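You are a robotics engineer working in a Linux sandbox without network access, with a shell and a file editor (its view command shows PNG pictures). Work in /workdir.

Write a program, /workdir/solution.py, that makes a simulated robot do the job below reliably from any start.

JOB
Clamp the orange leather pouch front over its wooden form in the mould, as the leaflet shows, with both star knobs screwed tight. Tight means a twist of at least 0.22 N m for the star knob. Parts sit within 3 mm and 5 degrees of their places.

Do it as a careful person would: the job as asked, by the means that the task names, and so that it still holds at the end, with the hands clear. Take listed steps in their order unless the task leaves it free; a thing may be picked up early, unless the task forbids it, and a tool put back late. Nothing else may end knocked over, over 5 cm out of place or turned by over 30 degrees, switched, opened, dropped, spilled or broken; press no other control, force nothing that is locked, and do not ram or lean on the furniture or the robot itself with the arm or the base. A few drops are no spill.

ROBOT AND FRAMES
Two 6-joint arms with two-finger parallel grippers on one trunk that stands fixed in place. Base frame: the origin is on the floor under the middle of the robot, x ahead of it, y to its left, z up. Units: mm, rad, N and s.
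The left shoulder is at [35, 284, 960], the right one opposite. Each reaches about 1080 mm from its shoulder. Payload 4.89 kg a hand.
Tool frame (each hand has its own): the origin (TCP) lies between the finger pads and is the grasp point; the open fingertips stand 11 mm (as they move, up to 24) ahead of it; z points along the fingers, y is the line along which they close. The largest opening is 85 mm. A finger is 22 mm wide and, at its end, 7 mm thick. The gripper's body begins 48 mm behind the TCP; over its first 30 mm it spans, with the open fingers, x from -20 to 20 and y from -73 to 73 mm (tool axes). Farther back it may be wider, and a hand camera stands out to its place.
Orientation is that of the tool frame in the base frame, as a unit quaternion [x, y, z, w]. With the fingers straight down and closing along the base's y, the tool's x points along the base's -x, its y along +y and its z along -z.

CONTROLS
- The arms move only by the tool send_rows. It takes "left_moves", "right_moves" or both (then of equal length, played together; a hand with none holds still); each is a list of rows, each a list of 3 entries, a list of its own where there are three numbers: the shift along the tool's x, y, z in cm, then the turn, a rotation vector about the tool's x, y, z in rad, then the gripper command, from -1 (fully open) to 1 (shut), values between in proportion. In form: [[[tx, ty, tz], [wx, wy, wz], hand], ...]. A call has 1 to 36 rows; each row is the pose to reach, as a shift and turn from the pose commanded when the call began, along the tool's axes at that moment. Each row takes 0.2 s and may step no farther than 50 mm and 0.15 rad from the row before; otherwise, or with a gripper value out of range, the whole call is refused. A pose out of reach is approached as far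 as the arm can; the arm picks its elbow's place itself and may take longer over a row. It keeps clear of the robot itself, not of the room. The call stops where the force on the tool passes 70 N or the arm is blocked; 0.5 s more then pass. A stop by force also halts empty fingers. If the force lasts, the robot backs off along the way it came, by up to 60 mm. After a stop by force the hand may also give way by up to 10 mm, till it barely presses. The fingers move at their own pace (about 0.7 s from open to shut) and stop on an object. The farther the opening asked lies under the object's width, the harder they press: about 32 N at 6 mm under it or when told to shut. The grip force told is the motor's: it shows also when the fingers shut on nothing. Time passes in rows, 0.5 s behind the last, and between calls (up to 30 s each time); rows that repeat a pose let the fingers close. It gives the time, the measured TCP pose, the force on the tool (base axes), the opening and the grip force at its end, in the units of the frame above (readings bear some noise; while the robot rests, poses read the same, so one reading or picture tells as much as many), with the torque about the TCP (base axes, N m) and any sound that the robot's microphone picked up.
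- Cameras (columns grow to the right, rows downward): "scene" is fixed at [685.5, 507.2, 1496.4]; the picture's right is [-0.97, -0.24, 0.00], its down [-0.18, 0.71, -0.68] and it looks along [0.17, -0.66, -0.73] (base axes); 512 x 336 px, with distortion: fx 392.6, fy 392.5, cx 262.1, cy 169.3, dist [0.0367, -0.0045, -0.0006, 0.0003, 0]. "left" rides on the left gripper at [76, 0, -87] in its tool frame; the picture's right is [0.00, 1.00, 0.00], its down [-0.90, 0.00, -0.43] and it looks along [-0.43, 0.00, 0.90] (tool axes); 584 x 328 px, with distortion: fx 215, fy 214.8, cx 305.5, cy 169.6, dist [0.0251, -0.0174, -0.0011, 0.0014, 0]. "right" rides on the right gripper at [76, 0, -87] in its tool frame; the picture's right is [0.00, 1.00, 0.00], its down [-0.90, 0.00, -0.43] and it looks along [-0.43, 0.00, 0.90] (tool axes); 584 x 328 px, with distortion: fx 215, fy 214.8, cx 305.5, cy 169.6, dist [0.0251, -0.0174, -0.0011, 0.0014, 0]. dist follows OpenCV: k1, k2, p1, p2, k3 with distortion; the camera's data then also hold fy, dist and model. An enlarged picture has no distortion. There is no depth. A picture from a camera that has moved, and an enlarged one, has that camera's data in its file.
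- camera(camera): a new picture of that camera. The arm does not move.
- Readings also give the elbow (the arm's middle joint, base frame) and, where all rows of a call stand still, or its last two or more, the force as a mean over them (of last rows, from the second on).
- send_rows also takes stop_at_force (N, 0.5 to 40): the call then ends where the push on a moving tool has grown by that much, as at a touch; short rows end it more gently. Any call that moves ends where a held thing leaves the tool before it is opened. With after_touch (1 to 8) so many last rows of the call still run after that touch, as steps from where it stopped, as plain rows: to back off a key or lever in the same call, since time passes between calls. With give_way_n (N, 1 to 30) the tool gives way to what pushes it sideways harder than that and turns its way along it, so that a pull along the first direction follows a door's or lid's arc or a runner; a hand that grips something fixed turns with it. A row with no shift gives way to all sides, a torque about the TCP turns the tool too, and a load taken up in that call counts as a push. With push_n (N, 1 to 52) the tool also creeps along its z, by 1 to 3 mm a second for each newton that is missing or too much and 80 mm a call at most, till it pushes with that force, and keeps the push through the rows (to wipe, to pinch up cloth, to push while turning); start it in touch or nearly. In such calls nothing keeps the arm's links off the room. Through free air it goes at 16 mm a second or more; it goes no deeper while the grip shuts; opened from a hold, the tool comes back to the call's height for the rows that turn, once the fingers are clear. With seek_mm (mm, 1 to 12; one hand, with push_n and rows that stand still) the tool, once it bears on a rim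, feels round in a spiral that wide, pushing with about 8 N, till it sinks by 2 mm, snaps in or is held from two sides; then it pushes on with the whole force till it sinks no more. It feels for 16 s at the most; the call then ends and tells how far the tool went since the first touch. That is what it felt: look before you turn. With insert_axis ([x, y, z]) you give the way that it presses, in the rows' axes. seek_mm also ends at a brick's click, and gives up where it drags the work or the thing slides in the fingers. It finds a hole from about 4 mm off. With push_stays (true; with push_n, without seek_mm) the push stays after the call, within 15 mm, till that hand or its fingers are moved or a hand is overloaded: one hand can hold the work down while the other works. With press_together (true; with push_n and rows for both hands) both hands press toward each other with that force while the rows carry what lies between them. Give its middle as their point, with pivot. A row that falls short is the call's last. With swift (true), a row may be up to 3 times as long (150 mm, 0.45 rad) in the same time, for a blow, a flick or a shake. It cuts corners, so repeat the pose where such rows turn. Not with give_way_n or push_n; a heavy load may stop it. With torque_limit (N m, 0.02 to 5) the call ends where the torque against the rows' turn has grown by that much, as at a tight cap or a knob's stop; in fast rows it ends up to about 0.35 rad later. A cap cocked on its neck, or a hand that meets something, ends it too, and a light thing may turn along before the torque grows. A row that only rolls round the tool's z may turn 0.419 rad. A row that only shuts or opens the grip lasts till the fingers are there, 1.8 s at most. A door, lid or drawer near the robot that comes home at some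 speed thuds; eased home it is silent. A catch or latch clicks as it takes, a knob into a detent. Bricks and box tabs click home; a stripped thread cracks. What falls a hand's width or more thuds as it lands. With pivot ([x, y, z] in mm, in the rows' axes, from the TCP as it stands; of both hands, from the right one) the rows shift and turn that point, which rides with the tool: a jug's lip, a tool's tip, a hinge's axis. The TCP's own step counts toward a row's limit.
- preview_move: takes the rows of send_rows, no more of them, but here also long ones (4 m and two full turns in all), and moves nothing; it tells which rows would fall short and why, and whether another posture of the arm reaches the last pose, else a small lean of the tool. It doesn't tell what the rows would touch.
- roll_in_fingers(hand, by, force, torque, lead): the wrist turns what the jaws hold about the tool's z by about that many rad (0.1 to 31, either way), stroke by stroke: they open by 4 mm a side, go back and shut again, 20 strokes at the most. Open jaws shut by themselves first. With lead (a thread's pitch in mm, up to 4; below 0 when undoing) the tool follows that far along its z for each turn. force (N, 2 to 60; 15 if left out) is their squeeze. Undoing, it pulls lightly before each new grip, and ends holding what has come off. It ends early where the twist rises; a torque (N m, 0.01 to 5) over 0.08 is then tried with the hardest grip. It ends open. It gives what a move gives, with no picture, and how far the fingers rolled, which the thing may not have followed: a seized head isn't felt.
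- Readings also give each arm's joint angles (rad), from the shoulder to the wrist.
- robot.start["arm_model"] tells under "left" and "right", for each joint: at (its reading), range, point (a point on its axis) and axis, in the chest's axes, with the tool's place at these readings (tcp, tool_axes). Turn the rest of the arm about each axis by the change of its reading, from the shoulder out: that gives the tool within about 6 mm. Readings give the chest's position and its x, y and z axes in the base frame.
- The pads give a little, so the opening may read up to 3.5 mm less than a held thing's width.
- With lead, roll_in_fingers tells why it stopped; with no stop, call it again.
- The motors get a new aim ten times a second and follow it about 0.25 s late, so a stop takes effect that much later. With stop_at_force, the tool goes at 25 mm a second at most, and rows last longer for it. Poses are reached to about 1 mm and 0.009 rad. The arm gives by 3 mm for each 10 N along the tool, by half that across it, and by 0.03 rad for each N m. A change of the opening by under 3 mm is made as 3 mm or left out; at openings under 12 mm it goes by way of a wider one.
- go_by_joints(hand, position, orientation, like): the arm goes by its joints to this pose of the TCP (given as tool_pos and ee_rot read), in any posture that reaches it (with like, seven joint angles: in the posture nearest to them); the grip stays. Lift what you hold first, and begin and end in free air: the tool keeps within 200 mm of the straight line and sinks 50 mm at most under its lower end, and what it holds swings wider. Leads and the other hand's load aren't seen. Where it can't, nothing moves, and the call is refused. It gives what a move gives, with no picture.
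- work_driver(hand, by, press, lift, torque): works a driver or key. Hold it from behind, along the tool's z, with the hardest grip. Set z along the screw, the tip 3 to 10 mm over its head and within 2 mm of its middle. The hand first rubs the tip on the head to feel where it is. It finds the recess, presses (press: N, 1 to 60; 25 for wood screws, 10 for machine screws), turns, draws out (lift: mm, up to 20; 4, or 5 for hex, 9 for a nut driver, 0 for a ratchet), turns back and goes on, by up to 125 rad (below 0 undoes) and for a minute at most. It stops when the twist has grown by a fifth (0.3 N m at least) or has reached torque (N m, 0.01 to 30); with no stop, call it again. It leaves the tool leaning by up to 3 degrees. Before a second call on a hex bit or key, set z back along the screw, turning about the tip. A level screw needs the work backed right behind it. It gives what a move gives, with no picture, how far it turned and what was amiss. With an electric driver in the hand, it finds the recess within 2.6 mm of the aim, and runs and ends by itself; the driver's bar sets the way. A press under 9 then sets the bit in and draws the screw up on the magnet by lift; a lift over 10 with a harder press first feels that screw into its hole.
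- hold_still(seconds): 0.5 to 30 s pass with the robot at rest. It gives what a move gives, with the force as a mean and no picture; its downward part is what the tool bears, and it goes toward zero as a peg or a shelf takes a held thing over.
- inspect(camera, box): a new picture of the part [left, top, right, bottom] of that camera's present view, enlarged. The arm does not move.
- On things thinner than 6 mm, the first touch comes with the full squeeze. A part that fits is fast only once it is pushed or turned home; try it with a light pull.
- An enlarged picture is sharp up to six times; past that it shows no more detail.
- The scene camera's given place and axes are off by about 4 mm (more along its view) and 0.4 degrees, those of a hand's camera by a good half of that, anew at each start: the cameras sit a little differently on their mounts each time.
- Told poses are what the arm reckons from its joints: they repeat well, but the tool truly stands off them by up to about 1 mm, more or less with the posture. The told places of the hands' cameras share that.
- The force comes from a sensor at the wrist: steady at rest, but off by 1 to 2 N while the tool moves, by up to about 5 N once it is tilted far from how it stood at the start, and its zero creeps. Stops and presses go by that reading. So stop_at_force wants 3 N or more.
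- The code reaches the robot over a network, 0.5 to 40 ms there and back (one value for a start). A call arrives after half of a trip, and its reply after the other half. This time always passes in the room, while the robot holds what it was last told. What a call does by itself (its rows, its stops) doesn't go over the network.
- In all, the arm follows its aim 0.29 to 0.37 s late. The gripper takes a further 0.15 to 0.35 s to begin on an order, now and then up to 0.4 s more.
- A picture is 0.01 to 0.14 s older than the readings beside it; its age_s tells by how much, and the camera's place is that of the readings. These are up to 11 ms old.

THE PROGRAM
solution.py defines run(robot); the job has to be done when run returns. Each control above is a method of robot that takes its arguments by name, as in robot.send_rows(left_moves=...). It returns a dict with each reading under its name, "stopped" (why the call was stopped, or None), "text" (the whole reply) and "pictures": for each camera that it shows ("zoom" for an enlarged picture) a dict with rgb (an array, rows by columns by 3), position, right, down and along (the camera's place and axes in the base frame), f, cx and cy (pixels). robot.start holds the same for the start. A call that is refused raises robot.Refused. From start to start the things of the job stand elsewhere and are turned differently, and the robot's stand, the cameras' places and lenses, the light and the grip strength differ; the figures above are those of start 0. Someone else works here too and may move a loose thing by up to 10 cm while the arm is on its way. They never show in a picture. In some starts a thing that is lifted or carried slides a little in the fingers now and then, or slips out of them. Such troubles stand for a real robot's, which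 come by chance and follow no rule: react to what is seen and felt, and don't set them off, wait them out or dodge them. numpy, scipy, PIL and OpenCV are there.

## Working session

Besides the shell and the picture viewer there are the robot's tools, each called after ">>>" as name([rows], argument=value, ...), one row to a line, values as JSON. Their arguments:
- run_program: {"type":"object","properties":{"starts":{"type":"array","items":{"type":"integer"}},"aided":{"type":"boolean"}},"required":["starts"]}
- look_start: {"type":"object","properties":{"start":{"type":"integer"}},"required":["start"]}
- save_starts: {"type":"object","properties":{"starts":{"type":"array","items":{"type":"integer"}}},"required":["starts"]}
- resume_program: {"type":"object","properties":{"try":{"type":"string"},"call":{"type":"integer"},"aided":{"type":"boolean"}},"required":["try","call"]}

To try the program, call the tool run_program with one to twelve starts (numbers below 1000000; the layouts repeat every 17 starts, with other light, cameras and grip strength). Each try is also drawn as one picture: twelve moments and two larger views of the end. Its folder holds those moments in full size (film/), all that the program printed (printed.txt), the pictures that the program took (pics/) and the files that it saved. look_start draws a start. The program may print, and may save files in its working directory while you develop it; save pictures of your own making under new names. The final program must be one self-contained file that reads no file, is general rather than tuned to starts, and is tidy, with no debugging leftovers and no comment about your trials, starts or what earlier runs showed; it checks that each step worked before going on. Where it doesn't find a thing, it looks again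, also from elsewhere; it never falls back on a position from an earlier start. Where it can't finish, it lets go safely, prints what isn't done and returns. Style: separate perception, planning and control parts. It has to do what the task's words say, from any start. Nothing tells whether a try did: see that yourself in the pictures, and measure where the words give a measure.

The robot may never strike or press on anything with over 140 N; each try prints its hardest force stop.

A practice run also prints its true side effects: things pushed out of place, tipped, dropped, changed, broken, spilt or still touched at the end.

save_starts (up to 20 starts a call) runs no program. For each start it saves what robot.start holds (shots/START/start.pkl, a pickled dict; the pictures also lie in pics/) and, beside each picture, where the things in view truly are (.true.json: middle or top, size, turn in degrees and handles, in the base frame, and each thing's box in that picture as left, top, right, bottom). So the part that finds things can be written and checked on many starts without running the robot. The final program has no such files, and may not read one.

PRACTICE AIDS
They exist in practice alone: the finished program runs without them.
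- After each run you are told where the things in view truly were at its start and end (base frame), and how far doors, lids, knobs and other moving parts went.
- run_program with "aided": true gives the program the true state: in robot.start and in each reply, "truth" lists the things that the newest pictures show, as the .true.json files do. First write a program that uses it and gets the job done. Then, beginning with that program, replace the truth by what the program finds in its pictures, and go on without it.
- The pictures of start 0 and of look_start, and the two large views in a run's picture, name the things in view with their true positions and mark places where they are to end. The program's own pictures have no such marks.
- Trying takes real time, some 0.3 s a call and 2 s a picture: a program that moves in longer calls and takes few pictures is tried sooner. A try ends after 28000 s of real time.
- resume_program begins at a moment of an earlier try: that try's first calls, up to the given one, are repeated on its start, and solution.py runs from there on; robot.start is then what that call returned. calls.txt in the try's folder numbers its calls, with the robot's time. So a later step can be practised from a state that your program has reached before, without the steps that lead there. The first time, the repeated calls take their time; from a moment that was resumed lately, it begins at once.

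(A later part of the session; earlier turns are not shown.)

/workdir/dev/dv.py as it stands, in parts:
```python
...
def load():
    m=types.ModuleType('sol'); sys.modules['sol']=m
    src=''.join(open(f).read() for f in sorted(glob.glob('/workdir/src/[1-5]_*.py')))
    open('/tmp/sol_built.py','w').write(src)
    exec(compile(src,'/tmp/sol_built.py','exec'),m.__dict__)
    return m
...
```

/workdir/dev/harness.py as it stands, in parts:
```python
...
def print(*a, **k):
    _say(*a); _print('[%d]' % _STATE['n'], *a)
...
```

```bash
cd /workdir; grep -n "" runs/033_start36/log.txt | sed -n '/lying clamp frame.*/,$p' | tail -190 | cut -c1-235 | grep -v "held\|PLAN" | head -150
```

```text
48:[ 91  123.1]   still there form True
49:[ 93  125.7]   lying pouch front guess (894.8 92.9 753.4 yaw -89.4 tilt 0.0) -> (897.0 91.1 752.5 yaw -90.0 tilt 0.0)
53:[105  145.8]   felt False: part in base frame (-0.1 -0.1 18.0 yaw 0.1 tilt 0.3) F [0.2 0.1 3.9]
54:[110  152.4]   lying pouch front guess (766.8 -135.2 769.8 yaw -104.0 tilt 0.0) -> (767.4 -135.6 769.1 yaw -104.0 tilt 0.0)
56:[113  160.3]   mould True (765.1 -133.7 751.5 yaw -104.2 tilt 0.0)
57:[113  160.3]   still there pouch front True
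58:[115  162.9]   lying clamp frame guess (793.6 -379.2 761.9 yaw -90.2 tilt 0.0) -> (795.5 -377.9 762.5 yaw -90.2 tilt 0.0)
61:[121  173.1] Setback: the part slipped out of the fingers.
62:[130  185.9]   mould True (766.4 -134.6 750.4 yaw -104.0 tilt 0.0)
63:[131  185.9]   lying clamp frame guess (805.0 -385.0 750.4 yaw 90.0 tilt 0.0) -> (796.9 -379.0 762.4 yaw -90.8 tilt 0.0)
64:[132  185.9]   lying star knob guess (900.0 -340.0 750.4 yaw 0.0 tilt 0.0) -> (899.9 -339.9 750.4 yaw -29.7 tilt 0.0)
65:[133  185.9]   lying star knob guess (900.0 -422.5 750.4 yaw 0.0 tilt 0.0) -> (899.9 -420.2 750.4 yaw 29.7 tilt 0.0)
67:[136  193.4]   mould True (764.9 -134.1 751.7 yaw -104.1 tilt 0.0)
68:[136  193.4]   still there pouch front True
69:[138  196.0]   lying clamp frame guess (796.9 -379.0 762.4 yaw -90.8 tilt 0.0) -> (798.4 -378.2 762.6 yaw -90.8 tilt 0.0)
73:[146  208.7] Setback: the part slipped out of the fingers.
74:[155  221.1]   mould True (766.4 -134.8 750.4 yaw -104.0 tilt 0.0)
75:[156  221.1]   lying clamp frame guess (790.0 -300.0 750.4 yaw 75.0 tilt 0.0) -> (772.7 -297.1 778.6 yaw -99.8 tilt 19.0)
76:[157  221.1]   lying star knob guess (897.5 -422.5 750.4 yaw 0.0 tilt 0.0) -> (900.2 -420.2 750.4 yaw 29.9 tilt 0.0)
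77:[158  221.1]   lying star knob guess (775.0 -335.0 750.4 yaw 0.0 tilt 0.0) -> None
78:[159  221.1]   lying star knob guess (900.0 -345.0 750.4 yaw 0.0 tilt 0.0) -> (900.2 -339.7 750.4 yaw -29.7 tilt 0.0)
80:[162  234.0]   lying clamp frame guess (772.7 -297.1 778.6 yaw -99.8 tilt 19.0) -> (774.4 -296.8 778.2 yaw -99.9 tilt 19.0)
82:[168  244.3]   felt False: part in base frame (154.9 44.9 35.9 yaw 4.6 tilt 13.0) F [-1.1  0.  -1.3]
83:[169  247.0]   felt False: part in base frame (154.1 45.1 65.5 yaw 4.7 tilt 13.1) F [-1.5 -0.7 -1.6]
86:[175  258.8]    ~ send_rows right [762.1, 68.2, 777.9] F [0.1, 0.0, 0.9] T [-0.01, 0.03, 0.05] gap 21.6 ['stopped in row 24 (right hand): TOUCH']
87:[175  258.8]   felt True: part in base frame (-228.9 -32.8 1.2 yaw 58.8 tilt 0.0) F [0.1 0.  0.9]
89:[181  272.6]   mould True (766.7 -135.1 752.0 yaw -104.0 tilt 0.0)
90:[181  272.6]   still there pouch front True
91:[183  275.6]   lying clamp frame guess (789.9 95.3 751.6 yaw -45.2 tilt 0.0) -> (791.0 95.1 752.4 yaw -45.1 tilt 0.0)
95:[195  294.6]   felt False: part in base frame (0.4 -0.2 41.3 yaw -0.2 tilt 0.2) F [-1.   0.4 -0.9]
96:[200  301.2]   lying clamp frame guess (766.7 -135.1 773.0 yaw -104.0 tilt 0.0) -> (766.4 -135.7 773.3 yaw -104.1 tilt 0.0)
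98:[203  308.9]   mould True (764.4 -135.3 752.0 yaw -104.7 tilt 0.0)
99:[205  311.5]   lying star knob guess (900.2 -420.2 750.4 yaw 29.9 tilt 0.0) -> (900.3 -418.2 752.0 yaw 89.9 tilt 0.0)
102:[215  325.9]   stud (742.1 -220.4 752.0 yaw -104.7 tilt 0.0) -> (743.4 -219.3 752.0 yaw -104.7 tilt 0.0)
104:[219  331.2]    ~ send_rows right [743.6, -219.4, 828.3] F [-1.0, -1.0, 1.0] T [0.11, -0.14, 0.01] gap 36.7 ['stopped in row 7 (right hand): TOUCH']
105:[219  331.2]   felt True: part in base frame (86.5 1.2 39.8 yaw 150.0 tilt 0.2) F [-1. -1.  1.]
106:[221  332.7]   knob (743.9 -219.4 792.0 yaw 45.6 tilt 0.2) in tool [ 0.4 -0.2 36.5]
107:[222  401.9]    ~ roll_in_fingers right [743.1, -219.2, 826.3] F [-0.5, -0.8, -0.3] T [0.1, -0.07, 0.0] gap 55.1 ['fingers rolled: 17.977', 'strokes: 7']
108:[223  401.9]   knob (743.0 -219.9 788.7 yaw 36.3 tilt 0.1) in tool [ 0.2 -0.4 37.8]
109:[224  455.5]    ~ roll_in_fingers right [742.8, -218.9, 824.5] F [-0.5, -0.9, -0.2] T [0.12, -0.06, 0.01] gap 55.1 ['fingers rolled: 9.669', 'strokes: 5']
110:[225  455.5]   knob (743.3 -219.4 786.2 yaw 24.6 tilt 0.1) in tool [-0.2  0.3 38. ]
112:[229  461.3]   mould True (763.3 -135.0 752.0 yaw -104.6 tilt 0.0)
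113:[231  464.3]   lying star knob guess (900.2 -339.7 750.4 yaw -29.7 tilt 0.0) -> (900.2 -338.4 752.0 yaw -30.1 tilt 0.0)
116:[241  480.2]   stud (785.5 -49.9 752.0 yaw -104.6 tilt 0.0) -> (786.3 -48.8 752.0 yaw -104.6 tilt 0.0)
118:[245  485.5]    ~ send_rows right [786.7, -48.2, 829.0] F [-0.3, -1.0, 0.7] T [0.13, -0.04, 0.01] gap 37.1 ['stopped in row 7 (right hand): TOUCH']
119:[245  485.5]   felt True: part in base frame (-89.4 0.6 39.7 yaw 89.9 tilt 0.2) F [-0.3 -1.   0.7]
120:[247  487.0]   knob (786.6 -48.8 791.5 yaw -14.7 tilt 0.1) in tool [ 0.9  0.4 37.3]
121:[249  558.0]    ~ roll_in_fingers right [786.4, -48.8, 826.0] F [-0.6, -0.4, 0.1] T [0.05, -0.08, 0.01] gap 55.1 ['fingers rolled: 17.802', 'strokes: 7']
122:[250  558.0]   knob (785.7 -49.2 788.6 yaw 46.7 tilt 0.2) in tool [ 0.2  0.1 37.9]
123:[251  615.0]    ~ roll_in_fingers right [786.4, -48.1, 824.6] F [-1.0, -1.0, -0.1] T [0.14, -0.14, 0.0] gap 55.1 ['fingers rolled: 12.566', 'strokes: 5']
124:[252  615.0]   knob (785.8 -49.4 786.0 yaw 47.3 tilt 0.2) in tool [-0.4 -0.1 38.8]
125:[254  680.6]    ~ roll_in_fingers right [786.2, -48.5, 820.8] F [-0.3, -1.1, 0.0] T [0.16, -0.03, 0.01] gap 55.1 ['fingers rolled: 9.844', 'strokes: 6', 'stopped: the twist at the wrist rose to the torque asked for']
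126:[255  680.6]   knob (786.0 -48.7 783.7 yaw 55.0 tilt 0.1) in tool [-0.5 -0.2 37.1]
127:[258  695.2]   twisted
128:[259  695.2]   knob (786.3 -48.6 783.9 yaw 87.2 tilt 0.1) in tool [-0.6 -0.1 37.3]
129:[262  707.9]   twisted
130:[263  707.9]   knob (786.1 -49.0 784.2 yaw 81.6 tilt 0.2) in tool [ 0.1 -0.1 36.9]
131:[265  712.8]    ~ send_rows right [786.2, -48.7, 821.0] F [-0.6, -0.1, -0.5] T [0.04, -0.09, 0.02] gap 36.0 ['stopped in row 7 (right hand): the torque grew by the amount asked']
132:[266  714.3]   twisted
133:[267  714.3]   knob (785.8 -48.9 784.3 yaw 81.0 tilt 0.2) in tool [-0.  -0.1 37. ]
134:[269  717.9]    ~ send_rows right [786.2, -48.6, 821.0] F [-1.0, -0.3, -0.2] T [0.06, -0.13, -0.09] gap 36.0 ['stopped in row 4 (right hand): the torque grew by the amount asked']
135:[270  719.6]   twisted
136:[271  719.6]   knob (785.9 -48.7 784.1 yaw 140.7 tilt 0.2) in tool [-0.1 -0.1 37.1]
137:[275  725.5]   mould True (764.1 -134.2 752.0 yaw -103.4 tilt 0.0)
138:[276  725.5]   lying star knob guess (744.8 -218.5 786.5 yaw 25.8 tilt 0.0) -> (742.9 -219.6 786.5 yaw 84.9 tilt 0.0)
139:[280  732.3]   knob (742.9 -219.5 786.9 yaw 85.0 tilt 0.3) in tool [ 0.6  0.2 35.9]
140:[281  759.5]    ~ roll_in_fingers right [743.1, -219.0, 822.9] F [-0.9, -0.5, -0.1] T [0.05, -0.11, 0.0] gap 55.1 ['fingers rolled: 1.065', 'strokes: 3', 'stopped: the twist at the wrist rose to the torque asked for']
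141:[282  759.5]   knob (743.0 -219.0 786.3 yaw 85.3 tilt 0.1) in tool [-0.  -0.1 36.5]
142:[284  763.9]    ~ send_rows right [743.2, -219.0, 823.0] F [-1.1, -0.7, 0.6] T [0.11, -0.13, -0.11] gap 36.0 ['stopped in row 7 (right hand): the torque grew by the amount asked']
143:[285  765.4]   twisted
144:[286  765.4]   knob (743.0 -219.1 786.2 yaw 83.5 tilt 0.2) in tool [ 0.1 -0.1 36.5]
145:[288  768.7]    ~ send_rows right [743.2, -218.9, 823.0] F [-0.8, -0.7, 0.4] T [0.11, -0.11, -0.08] gap 36.0 ['stopped in row 4 (right hand): the torque grew by the amount asked']
146:[289  770.2]   twisted
147:[290  770.2]   knob (743.1 -219.0 786.4 yaw 81.8 tilt 0.1) in tool [ 0.  -0.  36.5]
148:[292  773.7]    ~ send_rows right [743.2, -218.9, 823.0] F [-0.5, 0.2, 0.4] T [0.03, -0.08, -0.31] gap 35.6 ['stopped in row 4 (right hand): the torque grew by the amount asked']
149:[293  775.4]   twisted
150:[294  775.4]   knob (743.3 -219.0 786.2 yaw 80.6 tilt 0.1) in tool [ 0.  -0.  36.5]
151:[296  778.4]    ~ send_rows right [743.2, -218.9, 823.1] F [-1.0, -0.8, 0.1] T [0.13, -0.12, -0.26] gap 36.0 ['stopped in row 4 (right hand): the torque grew by the amount asked']
152:[297  779.9]   twisted
153:[298  779.9]   knob (743.0 -219.1 786.3 yaw 79.9 tilt 0.1) in tool [ 0.1 -0.  36.5]
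154:[300  783.1]    ~ send_rows right [743.1, -218.9, 823.1] F [-0.8, -0.4, 0.0] T [0.04, -0.09, -0.18] gap 36.0 ['stopped in row 4 (right hand): the torque grew by the amount asked']
155:[301  784.6]   twisted
156:[302  784.6]   knob (743.2 -219.2 786.2 yaw 78.9 tilt 0.1) in tool [ 0.   0.  36.6]
157:[304  788.4]    ~ send_rows right [743.1, -218.9, 823.2] F [-0.8, -0.7, 0.0] T [0.07, -0.11, -0.09] gap 36.0 ['stopped in row 3 (right hand): the torque grew by the amount asked']
158:[305  789.9]   twisted
159:[306  789.9]   knob (743.1 -219.1 786.4 yaw 77.8 tilt 0.1) in tool [ 0.1  0.  36.6]
160:[306  789.9] Setback: the star knob keeps on turning.
161:[310  794.9]   mould True (761.5 -133.7 752.0 yaw -104.4 tilt 0.0)
162:[311  794.9]   lying star knob guess (739.1 -218.2 786.6 yaw 76.9 tilt 0.0) -> (743.0 -219.3 786.6 yaw 77.8 tilt 0.0)
163:[315  801.3]   knob (743.1 -219.3 786.3 yaw 77.8 tilt 0.2) in tool [-0.4 -0.2 36.7]
164:[316  814.8]    ~ roll_in_fingers right [742.7, -218.9, 822.9] F [-1.1, -0.4, 0.0] T [0.05, -0.16, 0.0] gap 54.0 ['fingers rolled: 0.0', 'strokes: 2', 'stopped: the twist at the wrist rose to the torque asked for']
165:[317  814.8]   knob (743.0 -219.1 786.3 yaw 74.3 tilt 0.1) in tool [-0.5 -0.1 36.8]
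166:[319  818.8]    ~ send_rows right [742.7, -218.9, 822.9] F [-1.2, -0.9, 0.0] T [0.13, -0.16, -0.04] gap 36.0 ['stopped in row 5 (right hand): the torque grew by the amount asked']
167:[320  820.3]   twisted
168:[321  820.3]   knob (743.2 -219.1 786.2 yaw 72.7 tilt 0.2) in tool [-0.5 -0.1 36.8]
169:[323  825.8]    ~ send_rows right [742.6, -218.8, 823.0] F [-1.0, -0.3, 0.1] T [0.1, -0.12, -0.15] gap 36.0 ['stopped in row 8 (right hand): the torque grew by the amount asked']
170:[324  827.3]   twisted
171:[325  827.3]   knob (743.3 -219.1 786.3 yaw 68.1 tilt 0.1) in tool [-0.6 -0.1 36.9]
172:[327  839.0]    ~ send_rows right [742.6, -218.6, 822.9] F [-0.5, -0.4, -0.3] T [0.07, -0.1, -0.27] gap 36.0 ['stopped in row 27 (right hand): the torque grew by the amount asked']
173:[328  840.7]   twisted
174:[329  840.7]   knob (743.2 -219.4 786.1 yaw 47.1 tilt 0.2) in tool [-0.5 -0.  36.9]
175:[331  843.7]    ~ send_rows right [742.6, -218.5, 823.0] F [-0.2, -0.3, -0.3] T [0.07, -0.07, -0.18] gap 36.0 ['stopped in row 4 (right hand): the torque grew by the amount asked']
176:[332  845.2]   twisted
177:[333  845.2]   knob (743.0 -219.4 786.2 yaw 45.7 tilt 0.1) in tool [-0.5  0.  36.8]
178:[335  848.0]    ~ send_rows right [742.6, -218.5, 823.0] F [-1.3, -0.1, 0.3] T [0.03, -0.19, -0.3] gap 36.0 ['stopped in row 4 (right hand): the torque grew by the amount asked']
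179:[336  849.5]   twisted
180:[337  849.5]   knob (743.0 -219.3 786.2 yaw 44.5 tilt 0.1) in tool [-0.4  0.  36.8]
181:[339  853.1]    ~ send_rows right [742.5, -218.5, 823.1] F [-1.2, -1.1, 0.0] T [0.17, -0.13, -0.14] gap 36.0 ['stopped in row 4 (right hand): the torque grew by the amount asked']
182:[340  854.6]   twisted
183:[341  854.6]   knob (743.1 -219.3 786.4 yaw 43.9 tilt 0.1) in tool [-0.6 -0.  36.9]
184:[341  854.6] Setback: the star knob keeps on turning.
185:[345  859.5]   mould True (762.3 -134.9 752.0 yaw -104.5 tilt 0.0)
186:[346  859.5]   lying star knob guess (743.7 -220.1 786.2 yaw 43.7 tilt 0.0) -> (742.9 -219.3 786.2 yaw 43.9 tilt 0.0)
187:[350  866.1]   knob (743.2 -219.3 786.1 yaw 43.9 tilt 0.1) in tool [-0.1  0.  36.7]
188:[351  879.8]    ~ roll_in_fingers right [742.8, -218.9, 822.8] F [-0.7, -0.7, 0.1] T [0.09, -0.1, 0.01] gap 54.0 ['fingers rolled: 0.0', 'strokes: 2', 'stopped: the twist at the wrist rose to the torque asked for']
189:[352  879.8]   knob (743.2 -219.2 786.3 yaw 40.3 tilt 0.1) in tool [-0.   0.  36.7]
190:[354  883.8]    ~ send_rows right [742.7, -218.8, 822.9] F [-0.8, -1.0, -0.1] T [0.14, -0.09, -0.07] gap 36.0 ['stopped in row 5 (right hand): the torque grew by the amount asked']
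191:[355  885.3]   twisted
192:[356  885.3]   knob (743.0 -219.3 786.1 yaw 38.8 tilt 0.1) in tool [-0.1  0.  36.7]
193:[358  888.1]    ~ send_rows right [742.7, -218.7, 822.9] F [-1.9, -0.7, 0.8] T [0.14, -0.17, -0.16] gap 36.0 ['stopped in row 4 (right hand): the torque grew by the amount asked']
194:[359  889.6]   twisted
195:[360  889.6]   knob (743.0 -219.4 786.4 yaw 37.8 tilt 0.1) in tool [-0.2  0.  36.8]
196:[362  893.4]    ~ send_rows right [742.6, -218.7, 823.0] F [-0.5, -1.2, 0.3] T [0.2, -0.07, -0.23] gap 36.0 ['stopped in row 4 (right hand): the torque grew by the amount asked']
197:[363  894.9]   twisted
198:[364  894.9]   knob (743.0 -219.3 786.3 yaw 37.0 tilt 0.1) in tool [-0.3  0.  36.8]
199:[366  898.6]    ~ send_rows right [742.5, -218.6, 823.0] F [-1.1, -0.8, 0.3] T [0.11, -0.15, -0.15] gap 36.0 ['stopped in row 4 (right hand): the torque grew by the amount asked']
200:[367  900.1]   twisted
201:[368  900.1]   knob (743.0 -219.5 786.2 yaw 36.0 tilt 0.2) in tool [-0.4 -0.  36.9]
202:[370  903.7]    ~ send_rows right [742.5, -218.6, 823.0] F [-0.7, -0.8, 0.4] T [0.16, -0.23, -0.19] gap 36.0 ['stopped in row 4 (right hand): the torque grew by the amount asked']
203:[371  905.2]   twisted
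204:[372  905.2]   knob (743.0 -219.4 786.5 yaw 35.1 tilt 0.2) in tool [-0.4 -0.  36.9]
205:[374  908.6]    ~ send_rows right [742.5, -218.6, 823.1] F [-0.8, -0.6, 0.7] T [0.13, -0.14, -0.29] gap 36.0 ['stopped in row 3 (right hand): the torque grew by the amount asked']
206:[375  910.1]   twisted
207:[376  910.1]   knob (743.1 -219.4 786.2 yaw 34.3 tilt 0.2) in tool [-0.4  0.  36.9]
208:[376  910.1] Setback: the star knob keeps on turning.
209:[380  914.9]   mould True (762.9 -133.5 752.0 yaw -104.4 tilt 0.0)
210:[381  914.9]   lying star knob guess (743.6 -217.7 786.2 yaw 34.3 tilt 0.0) -> (743.0 -219.3 786.2 yaw 34.4 tilt 0.0)
211:[385  921.4]   knob (743.2 -219.3 786.0 yaw 34.5 tilt 0.2) in tool [ 0.5 -0.1 36.6]
212:[386  935.1]    ~ roll_in_fingers right [743.2, -219.4, 822.8] F [-0.6, -1.0, 0.2] T [0.14, -0.09, -0.01] gap 54.0 ['fingers rolled: 0.0', 'strokes: 2', 'stopped: the twist at the wrist rose to the torque asked for']
213:[387  935.1]   knob (742.8 -219.6 786.1 yaw 30.6 tilt 0.1) in tool [ 0.7  0.1 36.6]
214:[389  939.0]    ~ send_rows right [743.1, -219.2, 822.9] F [-1.9, -0.9, 0.5] T [0.16, -0.21, -0.13] gap 36.0 ['stopped in row 5 (right hand): the torque grew by the amount asked']
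215:[390  940.5]   twisted
216:[391  940.5]   knob (742.7 -219.3 786.3 yaw 29.4 tilt 0.2) in tool [ 0.6  0.  36.6]
217:[393  944.0]    ~ send_rows right [743.0, -219.2, 822.9] F [-1.5, -0.7, 1.1] T [0.14, -0.08, -0.22] gap 36.0 ['stopped in row 3 (right hand): the torque grew by the amount asked']
218:[394  945.5]   twisted
219:[395  945.5]   knob (742.8 -219.5 786.2 yaw 28.7 tilt 0.2) in tool [ 0.5  0.  36.7]
220:[397  948.5]    ~ send_rows right [742.9, -219.1, 823.0] F [-0.7, -0.6, 0.4] T [0.11, -0.1, -0.17] gap 36.0 ['stopped in row 3 (right hand): the torque grew by the amount asked']
221:[398  950.0]   twisted
222:[399  950.0]   knob (742.8 -219.4 786.3 yaw 28.3 tilt 0.2) in tool [ 0.4  0.  36.8]
223:[401  953.1]    ~ send_rows right [742.9, -219.1, 823.1] F [-1.1, -0.5, -0.1] T [0.13, -0.21, -0.1] gap 36.0 ['stopped in row 3 (right hand): the torque grew by the amount asked']
```

```bash
cd /workdir; tail -32 runs/033_start36/log.txt | cut -c1-200 | grep -v twisted; echo; for s in 80 78; do echo == $s; grep "roll_in\|  knob (\|Setback\|torque grew\|mould True" runs/033_start$s/log.txt | sed -n '/roll_in/,$p' | cut -c1-190; done
```

```text
[376  910.1]   knob (743.1 -219.4 786.2 yaw 34.3 tilt 0.2) in tool [-0.4  0.  36.9]
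[376  910.1] Setback: the star knob keeps on turning.
[380  914.9]   mould True (762.9 -133.5 752.0 yaw -104.4 tilt 0.0)
[381  914.9]   lying star knob guess (743.6 -217.7 786.2 yaw 34.3 tilt 0.0) -> (743.0 -219.3 786.2 yaw 34.4 tilt 0.0)
[385  921.4]   knob (743.2 -219.3 786.0 yaw 34.5 tilt 0.2) in tool [ 0.5 -0.1 36.6]
[386  935.1]    ~ roll_in_fingers right [743.2, -219.4, 822.8] F [-0.6, -1.0, 0.2] T [0.14, -0.09, -0.01] gap 54.0 ['fingers rolled: 0.0', 'strokes: 2', 'stopped: the twist at the wrist rose to the to
[387  935.1]   knob (742.8 -219.6 786.1 yaw 30.6 tilt 0.1) in tool [ 0.7  0.1 36.6]
[389  939.0]    ~ send_rows right [743.1, -219.2, 822.9] F [-1.9, -0.9, 0.5] T [0.16, -0.21, -0.13] gap 36.0 ['stopped in row 5 (right hand): the torque grew by the amount asked']
[391  940.5]   knob (742.7 -219.3 786.3 yaw 29.4 tilt 0.2) in tool [ 0.6  0.  36.6]
[393  944.0]    ~ send_rows right [743.0, -219.2, 822.9] F [-1.5, -0.7, 1.1] T [0.14, -0.08, -0.22] gap 36.0 ['stopped in row 3 (right hand): the torque grew by the amount asked']
[395  945.5]   knob (742.8 -219.5 786.2 yaw 28.7 tilt 0.2) in tool [ 0.5  0.  36.7]
[397  948.5]    ~ send_rows right [742.9, -219.1, 823.0] F [-0.7, -0.6, 0.4] T [0.11, -0.1, -0.17] gap 36.0 ['stopped in row 3 (right hand): the torque grew by the amount asked']
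[399  950.0]   knob (742.8 -219.4 786.3 yaw 28.3 tilt 0.2) in tool [ 0.4  0.  36.8]
[401  953.1]    ~ send_rows right [742.9, -219.1, 823.1] F [-1.1, -0.5, -0.1] T [0.13, -0.21, -0.1] gap 36.0 ['stopped in row 3 (right hand): the torque grew by the amount asked']
[403  954.6]   knob (742.8 -219.4 786.2 yaw 28.3 tilt 0.2) in tool [ 0.2  0.  36.9]
[407  960.2]   mould True (763.0 -133.6 752.0 yaw -104.2 tilt 0.0)
[408  960.2]   lying star knob guess (785.0 -46.5 783.9 yaw 141.2 tilt 0.0) -> (786.0 -49.0 784.0 yaw 151.8 tilt 0.0)
[412  966.7]   knob (785.9 -48.8 783.9 yaw 151.8 tilt 0.1) in tool [ 0.2  0.9 36.2]
[414 1045.4]    ~ roll_in_fingers right [786.8, -47.7, 818.9] F [-1.2, -0.6, -0.4] T [0.09, -0.16, -0.01] gap 54.0 ['fingers rolled: 11.188', 'strokes: 8']
[415 1045.4]   knob (785.7 -48.7 784.5 yaw 150.5 tilt 0.2) in tool [-1.1 -0.2 34.9]
[416 1069.3]    ~ roll_in_fingers right [786.2, -47.5, 819.4] F [-1.2, -0.5, -0.2] T [0.07, -0.15, -0.01] gap 54.4 ['fingers rolled: 0.0', 'strokes: 2', 'stopped: the twist at the wrist rose to the to
[417 1069.3]   knob (785.7 -47.9 783.7 yaw 150.8 tilt 0.0) in tool [ 0.7 -0.  35.5]
[419 1072.0]    ~ send_rows right [786.1, -47.4, 819.4] F [-1.4, 0.1, -0.2] T [0.02, -0.22, -0.24] gap 36.0 ['stopped in row 4 (right hand): the torque grew by the amount asked']
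[421 1073.6]   knob (785.3 -47.8 783.9 yaw 150.7 tilt 0.1) in tool [ 0.8 -0.  35.4]
[424 1080.7] Done: the pouch front is clamped over its form and both star knobs are tight.
[424 1080.7] END cpu 23.0

== 80
[131  295.5]    ~ roll_in_fingers left [834.7, 142.3, 826.8] F [0.1, -0.1, 0.1] T [0.02, 0.02, 0.0] gap 54.8 ['fingers rolled: 18.5', 'strokes: 7']
[132  295.5]   knob (835.2 143.2 789.8 yaw 23.5 tilt 0.2) in tool [ 0.2 -0.1 37. ]
[133  365.4]    ~ roll_in_fingers left [834.9, 141.2, 824.1] F [0.1, 0.2, -0.2] T [-0.03, 0.01, -0.01] gap 54.8 ['fingers rolled: 15.882', 'strokes: 6']
[134  365.4]   knob (835.4 143.3 786.9 yaw 12.9 tilt 0.2) in tool [ 0.4 -1.1 37.4]
[140  380.5]   mould True (837.3 53.8 751.7 yaw 93.0 tilt 0.0)
[147  391.2] Setback: the star knob is not to be seen in the fingers.
[151  401.4]   mould True (836.5 52.4 751.7 yaw 92.4 tilt 0.0)
[155  403.8] Setback: the star knob is no longer where it was.
[157  408.1]   mould True (838.1 54.2 751.7 yaw 92.9 tilt 0.0)
[175  433.0]   knob (843.5 -34.6 792.1 yaw 3.4 tilt 0.1) in tool [-0.1 -0.1 36.1]
[176  504.0]    ~ roll_in_fingers right [844.2, -34.3, 825.0] F [-1.4, 0.2, -0.6] T [-0.03, -0.19, -0.02] gap 54.8 ['fingers rolled: 17.104', 'strokes: 6']
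[177  504.0]   knob (844.1 -34.4 789.1 yaw -17.0 tilt 0.1) in tool [-0.4 -0.4 36. ]
[178  571.4]    ~ roll_in_fingers right [843.7, -34.8, 823.4] F [-0.8, 0.3, -0.5] T [-0.03, -0.1, 0.0] gap 54.8 ['fingers rolled: 13.718', 'strokes: 6']
[179  571.4]   knob (842.9 -34.7 786.1 yaw -23.0 tilt 0.0) in tool [ 0.6  0.2 37. ]
[180  627.0]    ~ roll_in_fingers right [843.0, -34.5, 821.4] F [-0.9, -0.1, -0.5] T [0.02, -0.11, -0.01] gap 54.8 ['fingers rolled: 8.552', 'strokes: 6', 'stopped: the twist at the wrist ro
[181  627.0]   knob (842.5 -34.9 784.0 yaw -3.0 tilt 0.1) in tool [ 0.2  0.3 37.2]
[183  632.6]    ~ send_rows right [843.0, -34.6, 821.5] F [-2.0, 1.1, -0.6] T [0.28, -0.21, -0.15] gap 36.8 ['stopped in row 7 (right hand): the torque grew by the amount asked']
[185  634.1]   knob (842.9 -35.0 784.0 yaw -6.6 tilt 0.1) in tool [ 0.2  0.3 37.3]
[187  637.3]    ~ send_rows right [843.0, -34.6, 821.6] F [-0.5, 2.5, -0.6] T [0.04, -0.22, -0.15] gap 36.8 ['stopped in row 4 (right hand): the torque grew by the amount asked']
[189  639.0]   knob (842.7 -34.8 783.9 yaw -7.9 tilt 0.0) in tool [ 0.2  0.2 37.4]
[191  643.3]    ~ send_rows right [843.0, -34.6, 821.7] F [-1.0, 0.2, -0.5] T [0.0, -0.2, -0.26] gap 36.8 ['stopped in row 7 (right hand): the torque grew by the amount asked']
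[193  644.9]   knob (842.6 -34.8 784.1 yaw -11.3 tilt 0.0) in tool [ 0.2  0.2 37.4]
[195  648.4]    ~ send_rows right [843.0, -34.6, 821.8] F [-0.7, 0.5, -1.0] T [-0.08, -0.11, -0.26] gap 36.8 ['stopped in row 3 (right hand): the torque grew by the amount asked']
[197  649.9]   knob (842.8 -34.8 784.0 yaw -12.1 tilt 0.1) in tool [ 0.2  0.2 37.5]
[199  653.5]    ~ send_rows right [843.2, -34.6, 821.9] F [-1.3, -0.1, -0.8] T [0.08, -0.15, -0.16] gap 36.8 ['stopped in row 3 (right hand): the torque grew by the amount asked']
[201  655.0]   knob (842.5 -34.7 784.1 yaw -12.9 tilt 0.0) in tool [ 0.2  0.2 37.6]
[203  657.9]    ~ send_rows right [843.2, -34.6, 822.1] F [-2.1, -0.3, 0.3] T [0.17, -0.17, -0.16] gap 36.8 ['stopped in row 3 (right hand): the torque grew by the amount asked']
[205  659.6]   knob (842.7 -34.8 784.3 yaw -13.6 tilt 0.1) in tool [ 0.1  0.2 37.8]
[205  659.6] Setback: the star knob keeps on turning.
[209  664.7]   mould True (838.1 54.4 751.7 yaw 93.4 tilt 0.0)
[214  671.5]   knob (842.7 -34.8 784.1 yaw -13.6 tilt 0.1) in tool [-1.1 -0.1 36.5]
[215  685.2]    ~ roll_in_fingers right [842.3, -34.5, 821.1] F [-1.1, -0.1, -0.3] T [0.02, -0.13, 0.01] gap 54.8 ['fingers rolled: 0.0', 'strokes: 2', 'stopped: the twist at the wrist rose 
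[216  685.2]   knob (842.7 -34.9 784.0 yaw -17.7 tilt 0.1) in tool [-0.9  0.  36.6]
[218  688.2]    ~ send_rows right [842.3, -34.5, 821.2] F [-0.4, 0.7, -0.2] T [-0.15, -0.12, -0.2] gap 36.8 ['stopped in row 4 (right hand): the torque grew by the amount asked']
[220  689.8]   knob (842.6 -34.8 784.1 yaw -18.5 tilt 0.1) in tool [-0.9  0.1 36.7]
[222  693.4]    ~ send_rows right [842.3, -34.4, 821.4] F [-1.2, -1.0, 0.1] T [0.13, -0.16, -0.25] gap 36.8 ['stopped in row 4 (right hand): the torque grew by the amount asked']
[224  695.0]   knob (842.6 -34.7 784.1 yaw -19.4 tilt 0.0) in tool [-0.8  0.1 36.8]
[226  697.7]    ~ send_rows right [842.4, -34.5, 821.5] F [-1.4, -0.8, 0.4] T [-0.01, -0.12, -0.16] gap 36.8 ['stopped in row 4 (right hand): the torque grew by the amount asked']
[228  699.3]   knob (842.6 -34.7 784.1 yaw -19.8 tilt 0.1) in tool [-0.8  0.  36.9]
[233  710.3]   mould True (839.6 55.4 751.7 yaw 93.5 tilt 0.0)
[238  716.9]   knob (834.9 142.3 786.6 yaw 12.9 tilt 0.1) in tool [ 0.6  0.3 37.2]
[239  747.5]    ~ roll_in_fingers left [835.1, 142.3, 823.2] F [-0.3, 0.5, -0.1] T [-0.05, -0.05, 0.0] gap 54.0 ['fingers rolled: 3.456', 'strokes: 4', 'stopped: the twist at the wrist rose 
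[240  747.5]   knob (834.5 143.0 786.0 yaw 3.5 tilt 0.0) in tool [ 0.5  0.1 37.3]
[242  750.7]    ~ send_rows left [835.1, 142.3, 823.4] F [0.6, -0.8, -0.8] T [0.09, 0.06, 0.07] gap 36.0 ['stopped in row 4 (left hand): the torque grew by the amount asked']
[244  752.2]   knob (834.4 143.0 786.1 yaw 2.8 tilt 0.0) in tool [ 0.5  0.1 37.4]
[246  755.1]    ~ send_rows left [835.1, 142.2, 823.5] F [-0.9, -0.6, -0.7] T [0.06, -0.04, -0.03] gap 36.0 ['stopped in row 3 (left hand): the torque grew by the amount asked']
[248  756.6]   knob (834.5 142.9 786.1 yaw 2.8 tilt 0.0) in tool [ 0.5  0.  37.5]
[253  767.9]   mould True (838.9 54.0 751.7 yaw 92.8 tilt 0.0)
[258  774.7]   knob (842.8 -34.8 784.1 yaw -19.8 tilt 0.1) in tool [-0.5  0.  37.2]
[259  789.5]    ~ roll_in_fingers right [842.6, -34.7, 821.4] F [-1.1, -0.3, 0.0] T [0.04, -0.12, 0.01] gap 54.0 ['fingers rolled: 0.0', 'strokes: 2', 'stopped: the twist at the wrist rose t
[260  789.5]   knob (842.5 -34.9 784.0 yaw -19.7 tilt 0.0) in tool [-0.4 -0.1 37. ]
[262  792.5]    ~ send_rows right [842.6, -34.7, 821.4] F [0.4, 1.6, -0.1] T [0.02, -0.18, -0.1] gap 36.0 ['stopped in row 4 (right hand): the torque grew by the amount asked']
[264  794.0]   knob (842.5 -34.9 784.1 yaw -19.8 tilt 0.0) in tool [-0.3 -0.1 37. ]
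== 78
[ 99  206.0]    ~ roll_in_fingers right [680.1, -152.9, 826.0] F [-0.5, 0.1, -0.1] T [-0.03, -0.09, -0.01] gap 54.7 ['fingers rolled: 18.151', 'strokes: 7']
[100  206.0]   knob (680.3 -152.4 790.2 yaw -23.6 tilt 0.1) in tool [ 0.3  0.1 36.1]
[101  274.2]    ~ roll_in_fingers right [680.2, -152.7, 824.0] F [-0.6, -0.4, -0.1] T [0.05, -0.09, -0.01] gap 54.7 ['fingers rolled: 15.324', 'strokes: 6']
[102  274.2]   knob (680.4 -152.3 787.4 yaw -0.7 tilt 0.1) in tool [ 0.4  0.2 36.8]
[106  282.1]   mould True (640.7 -72.8 752.3 yaw -63.1 tilt 0.0)
[124  307.3]   knob (601.3 5.0 793.4 yaw -3.3 tilt 0.0) in tool [ 1.2  0.1 36. ]
[125  378.9]    ~ roll_in_fingers right [602.4, 5.5, 827.2] F [-0.3, -0.3, -0.1] T [0.05, -0.04, 0.0] gap 54.7 ['fingers rolled: 17.802', 'strokes: 7']
[126  378.9]   knob (601.9 5.5 790.5 yaw -5.2 tilt 0.1) in tool [-0.3 -0.3 37.2]
[127  446.5]    ~ roll_in_fingers right [601.5, 5.4, 824.9] F [-1.2, -1.0, 0.0] T [0.13, -0.18, 0.01] gap 54.7 ['fingers rolled: 15.708', 'strokes: 6']
[128  446.5]   knob (601.6 5.5 787.3 yaw -5.2 tilt 0.1) in tool [ 0.3 -0.2 37.8]
[129  487.0]    ~ roll_in_fingers right [601.4, 5.5, 824.4] F [-1.1, -0.1, -0.2] T [0.01, -0.16, 0.0] gap 54.7 ['fingers rolled: 4.869', 'strokes: 4', 'stopped: the twist at the wrist rose t
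[130  487.0]   knob (601.0 4.9 785.9 yaw -1.6 tilt 0.1) in tool [ 0.5  0.2 38.5]
[133  494.1]    ~ send_rows right [601.2, 5.0, 822.3] F [0.5, 1.1, 0.5] T [0.04, -0.15, 0.3] gap 36.8 ['stopped in row 13 (right hand): the torque grew by the amount asked']
[135  496.2]   knob (600.7 4.9 786.1 yaw -8.0 tilt 0.0) in tool [ 0.3  0.  36.5]
[139  508.1]   knob (599.3 5.4 785.8 yaw -25.0 tilt 0.1) in tool [ 1.8 -1.  36.8]
[142  518.2]    ~ send_rows right [599.0, 5.8, 821.3] F [-1.5, 0.0, 1.3] T [-0.15, 0.34, 0.15] gap 36.5 ['stopped in row 32 (right hand): the torque grew by the amount asked']
[144  520.5]   knob (598.1 5.7 786.0 yaw -43.7 tilt 0.1) in tool [ 0.1 -0.1 35.8]
[146  523.2]    ~ send_rows right [598.7, 6.0, 821.4] F [-3.4, -1.5, 1.0] T [0.08, -0.46, 0.12] gap 35.8 ['stopped in row 3 (right hand): the torque grew by the amount asked']
[148  524.7]   knob (598.4 5.9 785.8 yaw -44.2 tilt 0.1) in tool [ 0.2  0.  35.7]
[150  528.0]    ~ send_rows right [598.4, 6.3, 821.3] F [-2.1, -0.6, 0.0] T [0.18, -0.4, 0.03] gap 35.8 ['stopped in row 3 (right hand): the torque grew by the amount asked']
[152  529.5]   knob (597.7 6.2 785.9 yaw -44.1 tilt 0.1) in tool [ 0.2 -0.  35.7]
[156  535.2]   mould True (638.9 -72.0 752.3 yaw -62.4 tilt 0.0)
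[161  541.6]   knob (678.2 -150.6 787.0 yaw 17.2 tilt 0.1) in tool [-0.1  0.6 36.7]
[162  573.3]    ~ roll_in_fingers right [677.6, -151.3, 823.4] F [-0.9, 0.0, -0.3] T [0.02, -0.15, 0.0] gap 54.1 ['fingers rolled: 3.054', 'strokes: 3', 'stopped: the twist at the wrist rose
[163  573.3]   knob (677.4 -151.2 786.5 yaw 9.2 tilt 0.1) in tool [ 0.2  0.1 37.4]
[167  585.9]   knob (676.9 -151.8 786.5 yaw 40.5 tilt 0.1) in tool [ 0.3  0.1 37.4]
[169  598.0]    ~ send_rows right [677.4, -151.4, 823.7] F [-2.0, -2.3, 0.1] T [0.1, 0.21, 0.05] gap 35.8 ['stopped in row 30 (right hand): the torque grew by the amount asked']
[171  599.9]   knob (676.7 -151.7 786.3 yaw 74.8 tilt 0.1) in tool [ 0.3 -0.  37.3]
[173  602.9]    ~ send_rows right [676.7, -152.0, 823.5] F [-4.5, -1.2, 2.4] T [0.09, -0.42, -0.15] gap 35.8 ['stopped in row 4 (right hand): the torque grew by the amount asked']
[175  604.4]   knob (676.2 -152.1 786.4 yaw 74.1 tilt 0.1) in tool [ 0.4  0.1 37.4]
[177  607.9]    ~ send_rows right [676.2, -152.4, 823.6] F [-5.7, -1.3, 3.1] T [0.07, -0.27, -0.28] gap 35.8 ['stopped in row 3 (right hand): the torque grew by the amount asked']
[179  609.4]   knob (675.5 -152.2 786.1 yaw 73.4 tilt 0.2) in tool [ 0.4  0.  37.5]
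[181  612.3]    ~ send_rows right [675.7, -152.4, 823.7] F [-3.8, -0.9, 0.4] T [0.16, -0.48, -0.12] gap 35.8 ['stopped in row 3 (right hand): the torque grew by the amount asked']
[183  614.0]   knob (675.1 -152.6 786.1 yaw 73.0 tilt 0.0) in tool [ 0.4 -0.1 37.7]
[188  624.0]   mould True (636.4 -73.5 752.3 yaw -64.4 tilt 0.0)
[193  630.6]   knob (598.1 4.9 785.7 yaw -44.2 tilt 0.1) in tool [ 1.1  0.5 36.9]
[195  645.5]    ~ roll_in_fingers left [599.6, 4.9, 822.0] F [0.3, 0.4, -0.3] T [-0.08, 0.04, -0.02] gap 54.1 ['fingers rolled: 0.0', 'strokes: 2', 'stopped: the twist at the wrist rose to t
[196  645.5]   knob (598.1 5.0 785.8 yaw -44.1 tilt 0.0) in tool [ 1.2  0.1 36.4]
[199  649.8]    ~ send_rows left [598.5, 5.3, 822.5] F [0.7, 0.5, 0.1] T [-0.5, 0.02, -0.15] gap 35.8 ['stopped in row 3 (left hand): the torque grew by the amount asked']
[201  651.3]   knob (598.3 5.1 785.7 yaw -44.2 tilt 0.0) in tool [-0.1  0.  36.5]
```

View /workdir/runs/033_start36/film.png

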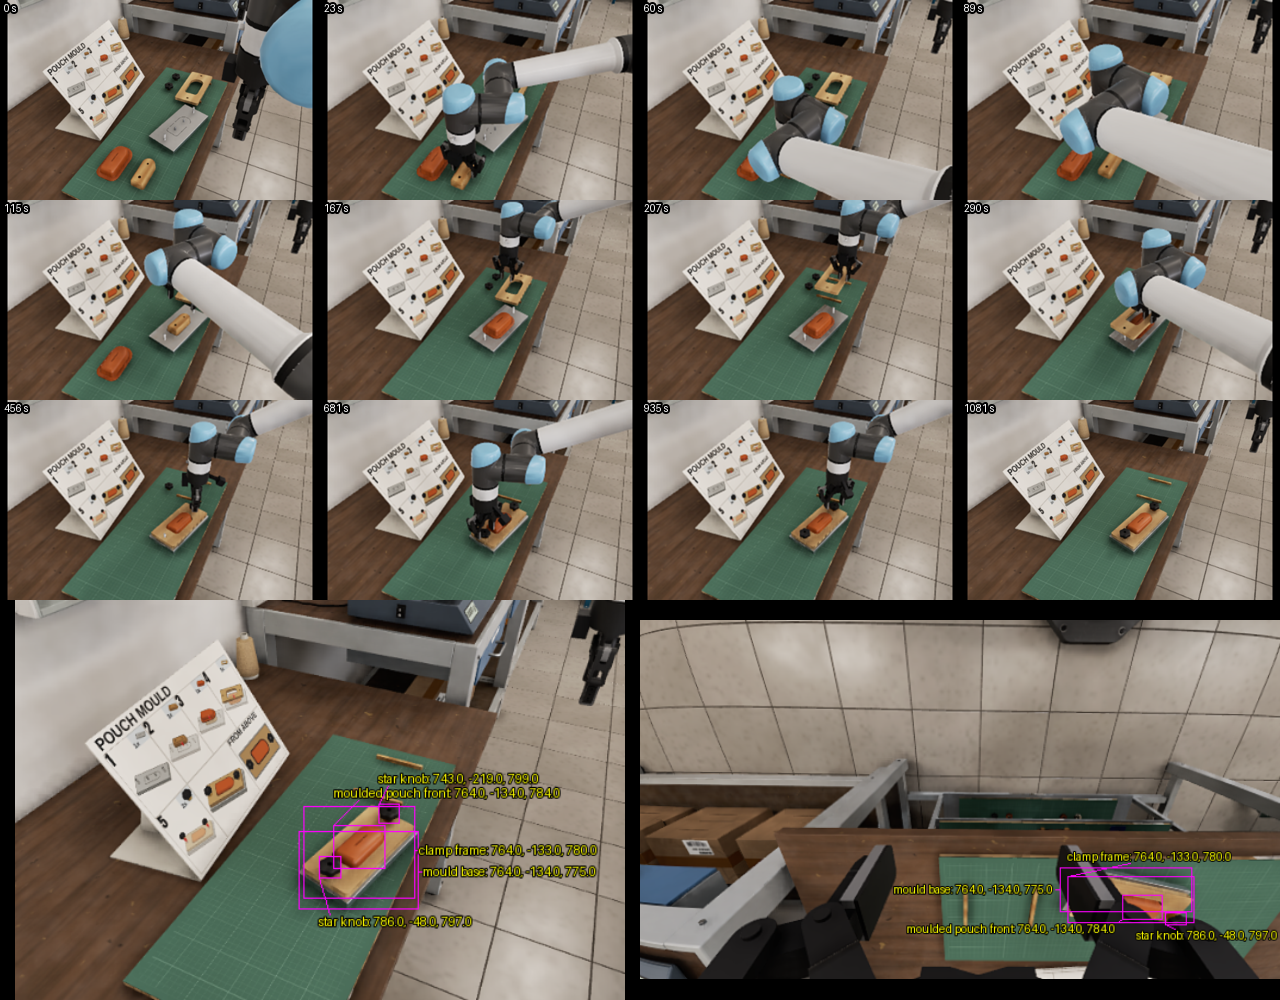

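```bash
cd /workdir; python3 - <<'EOF'
import pickle,json,glob
L=pickle.load(open('runs/033_start36/rec.pkl','rb'))['log']
for i in list(range(256,272))+list(range(283,300))+list(range(318,330)):
    n,kw,r=L[i]
    if n=='send_rows': print(i,len(kw['right_moves']),kw['right_moves'][-1][2].__round__(2),r['right_wrist_torque'],r['right_finger_gap'],(r['stopped'] or '')[:20])
print()
L=pickle.load(open('runs/033_start78/rec.pkl','rb'))['log']
for i in list(range(130,153))+list(range(163,183)):
    n,kw,r=L[i]
    if n=='send_rows': print(i,len(kw['right_moves']),kw['right_moves'][-1][2].__round__(2),r['right_tool_pos'],r['right_ft_force'],r['right_wrist_torque'],r['right_finger_gap'],(r['stopped'] or '')[:20], r['right_joint angles'][6])
f=glob.glob('shots/*/pics/*scene*.true.json')[0]; print(open(f).read()[:700])
EOF
```

```text
256 2 1.0 [0.17, -0.06, 0.0] 36.0 
257 34 1.0 [0.07, -0.13, 0.34] 36.0 
258 2 -0.2 [0.09, -0.13, 0.0] 51.1 
260 2 1.0 [0.12, -0.19, 0.02] 36.0 
261 34 1.0 [0.15, -0.11, 0.03] 36.0 
262 2 -0.2 [0.14, -0.15, -0.01] 51.1 
264 2 1.0 [0.1, -0.09, -0.02] 36.0 
265 34 1.0 [0.04, -0.09, 0.02] 36.0 stopped in row 7 (ri
266 2 -0.2 [0.01, -0.16, -0.01] 51.1 
268 2 1.0 [0.02, -0.16, 0.03] 36.0 
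269 34 1.0 [0.06, -0.13, -0.09] 36.0 stopped in row 4 (ri
270 2 -0.2 [0.12, -0.11, 0.0] 51.1 
283 2 1.0 [0.02, -0.13, -0.01] 35.6 
284 34 1.0 [0.11, -0.13, -0.11] 36.0 stopped in row 7 (ri
285 2 -0.2 [0.09, -0.15, -0.01] 51.1 
287 2 1.0 [0.14, -0.14, 0.01] 36.0 
288 34 1.0 [0.11, -0.11, -0.08] 36.0 stopped in row 4 (ri
289 2 -0.2 [0.15, -0.05, -0.01] 51.1 
291 2 1.0 [0.11, -0.05, -0.01] 35.6 
292 34 1.0 [0.03, -0.08, -0.31] 35.6 stopped in row 4 (ri
293 2 -0.2 [0.06, -0.04, -0.01] 51.1 
295 2 1.0 [0.12, -0.12, -0.01] 35.6 
296 34 1.0 [0.13, -0.12, -0.26] 36.0 stopped in row 4 (ri
297 2 -0.2 [0.06, -0.09, 0.0] 51.1 
299 2 1.0 [0.05, -0.14, 0.0] 35.6 
318 2 1.0 [0.14, -0.18, -0.02] 35.6 
319 34 1.0 [0.13, -0.16, -0.04] 36.0 stopped in row 5 (ri
320 2 -0.2 [0.15, -0.12, 0.0] 51.1 
322 2 1.0 [0.18, -0.1, 0.01] 36.0 
323 34 1.0 [0.1, -0.12, -0.15] 36.0 stopped in row 8 (ri
324 2 -0.2 [0.1, -0.09, 0.0] 51.1 
326 2 1.0 [0.02, -0.13, 0.02] 36.0 
327 34 1.0 [0.07, -0.1, -0.27] 36.0 stopped in row 27 (r
328 2 -0.2 [0.12, -0.05, 0.0] 51.1 

131 4 -0.29 [601.7, 5.3, 822.3] [-0.4, -0.2, 0.1] [0.04, -0.07, -0.01] 54.7  0.48
132 2 1.0 [601.4, 5.1, 822.4] [0.0, -0.3, 0.0] [-0.04, -0.14, 0.14] 36.8  0.483
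133 34 1.0 [601.2, 5.0, 822.3] [0.5, 1.1, 0.5] [0.04, -0.15, 0.3] 36.8 stopped in row 13 (r 0.628
134 2 -0.2 [601.0, 4.9, 822.2] [-1.0, -0.2, 0.2] [0.04, -0.14, 0.0] 50.9  0.627
136 2 1.0 [600.8, 4.8, 822.4] [-3.3, -1.2, 2.8] [0.43, -0.21, -0.25] 36.8  0.63
137 34 1.0 [600.3, 5.2, 822.6] [-0.3, 0.0, 0.4] [0.13, -0.15, 0.02] 35.8  1.143
138 2 -0.2 [601.7, 5.1, 822.5] [-1.1, -0.5, -0.1] [0.06, -0.15, -0.01] 51.2  1.141
140 4 -0.2 [599.9, 5.5, 822.2] [-0.8, -0.4, -0.2] [0.05, -0.11, 0.01] 51.2  1.143
141 2 1.0 [599.0, 5.2, 822.4] [-1.3, -1.5, -0.1] [0.08, -0.06, 0.23] 35.5  1.145
142 34 1.0 [599.0, 5.8, 821.3] [-1.5, 0.0, 1.3] [-0.15, 0.34, 0.15] 36.5 stopped in row 32 (r 1.571
143 2 -0.2 [598.4, 5.6, 821.4] [-0.6, -0.6, 0.1] [0.09, -0.09, 0.01] 51.2  1.564
145 2 1.0 [598.1, 5.5, 821.5] [-4.8, -2.2, 2.5] [0.08, -0.4, 0.25] 35.8  1.559
146 34 1.0 [598.7, 6.0, 821.4] [-3.4, -1.5, 1.0] [0.08, -0.46, 0.12] 35.8 stopped in row 3 (ri 1.567
147 2 -0.2 [598.6, 6.0, 821.4] [-1.0, -0.3, -0.5] [0.03, -0.13, 0.02] 51.2  1.566
149 2 1.0 [598.0, 5.9, 821.4] [-4.8, -2.5, 1.7] [0.11, -0.43, 0.33] 35.8  1.559
150 34 1.0 [598.4, 6.3, 821.3] [-2.1, -0.6, 0.0] [0.18, -0.4, 0.03] 35.8 stopped in row 3 (ri 1.562
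151 2 -0.2 [598.2, 6.4, 821.3] [-0.5, -0.2, 0.3] [0.03, -0.07, 0.0] 51.2  1.562
164 2 1.0 [677.6, -151.3, 823.5] [-0.5, 1.9, -0.1] [0.08, -0.22, 0.04] 35.8  0.342
165 34 1.0 [677.4, -151.3, 823.7] [-5.7, -3.7, 0.9] [0.0, -0.34, 0.39] 35.8  0.853
166 2 -0.2 [677.3, -151.4, 823.7] [-1.4, -0.4, 0.1] [0.04, -0.21, 0.0] 50.9  0.853
168 2 1.0 [677.3, -151.4, 823.8] [-3.0, -0.7, 1.7] [0.12, -0.41, 0.03] 35.8  0.853
169 34 1.0 [677.4, -151.4, 823.7] [-2.0, -2.3, 0.1] [0.1, 0.21, 0.05] 35.8 stopped in row 30 (r 1.3
170 2 -0.2 [677.2, -151.5, 823.7] [-0.8, -0.6, 0.1] [0.08, -0.13, 0.01] 50.9  1.3
172 2 1.0 [676.9, -151.7, 823.8] [0.2, -0.9, 0.0] [0.03, 0.13, -0.04] 35.8  1.302
173 34 1.0 [676.7, -152.0, 823.5] [-4.5, -1.2, 2.4] [0.09, -0.42, -0.15] 35.8 stopped in row 4 (ri 1.312
174 2 -0.2 [676.7, -152.0, 823.5] [-0.2, -0.3, -0.4] [0.04, -0.02, 0.0] 50.9  1.302
176 2 1.0 [676.3, -152.3, 823.6] [1.8, -0.8, 0.0] [-0.09, 0.07, -0.2] 35.8  1.304
177 34 1.0 [676.2, -152.4, 823.6] [-5.7, -1.3, 3.1] [0.07, -0.27, -0.28] 35.8 stopped in row 3 (ri 1.314
178 2 -0.2 [676.2, -152.4, 823.6] [-1.1, -0.2, -0.5] [0.05, -0.15, 0.0] 50.9  1.306
180 2 1.0 [675.8, -152.3, 823.8] [1.7, 0.3, -0.5] [-0.1, 0.06, -0.08] 35.5  1.306
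181 34 1.0 [675.7, -152.4, 823.7] [-3.8, -0.9, 0.4] [0.16, -0.48, -0.12] 35.8 stopped in row 3 (ri 1.314
182 2 -0.2 [675.8, -152.4, 823.9] [-1.0, -0.5, -1.1] [0.07, -0.14, 0.0] 50.9  1.307
{"time_s": 0.0, "things": [{"name": "mould base", "centre": [762.0, -39.0, 775.0], "size": [220.0, 110.0, 47.0], "yaw": 0.0, "tilt": 0, "foot_top_z": [752.0, 799.0], "box": [208, 148, 295, 198]}, {"name": "pouch form", "centre": [746.0, 140.0, 764.0], "size": [100.0, 46.0, 24.0], "yaw": -90.0, "tilt": 0, "foot_top_z": [752.0, 776.0], "box": [215, 119, 237, 146]}, {"name": "moulded pouch front", "centre": [851.0, 140.0, 766.0], "size": [132.0, 78.0, 28.0], "yaw": -90.0, "tilt": 0, "foot_top_z": [752.0, 780.0], "box": [242, 110, 275, 142]}, {"name": "clamp frame", "centre": [750.0, -330.0, 768.0], "size": [210.0, 100.0, 12.0], "yaw": -90.0, "tilt": 0, "foot_top_z": [762.0, 774.0], "box": [253,
```

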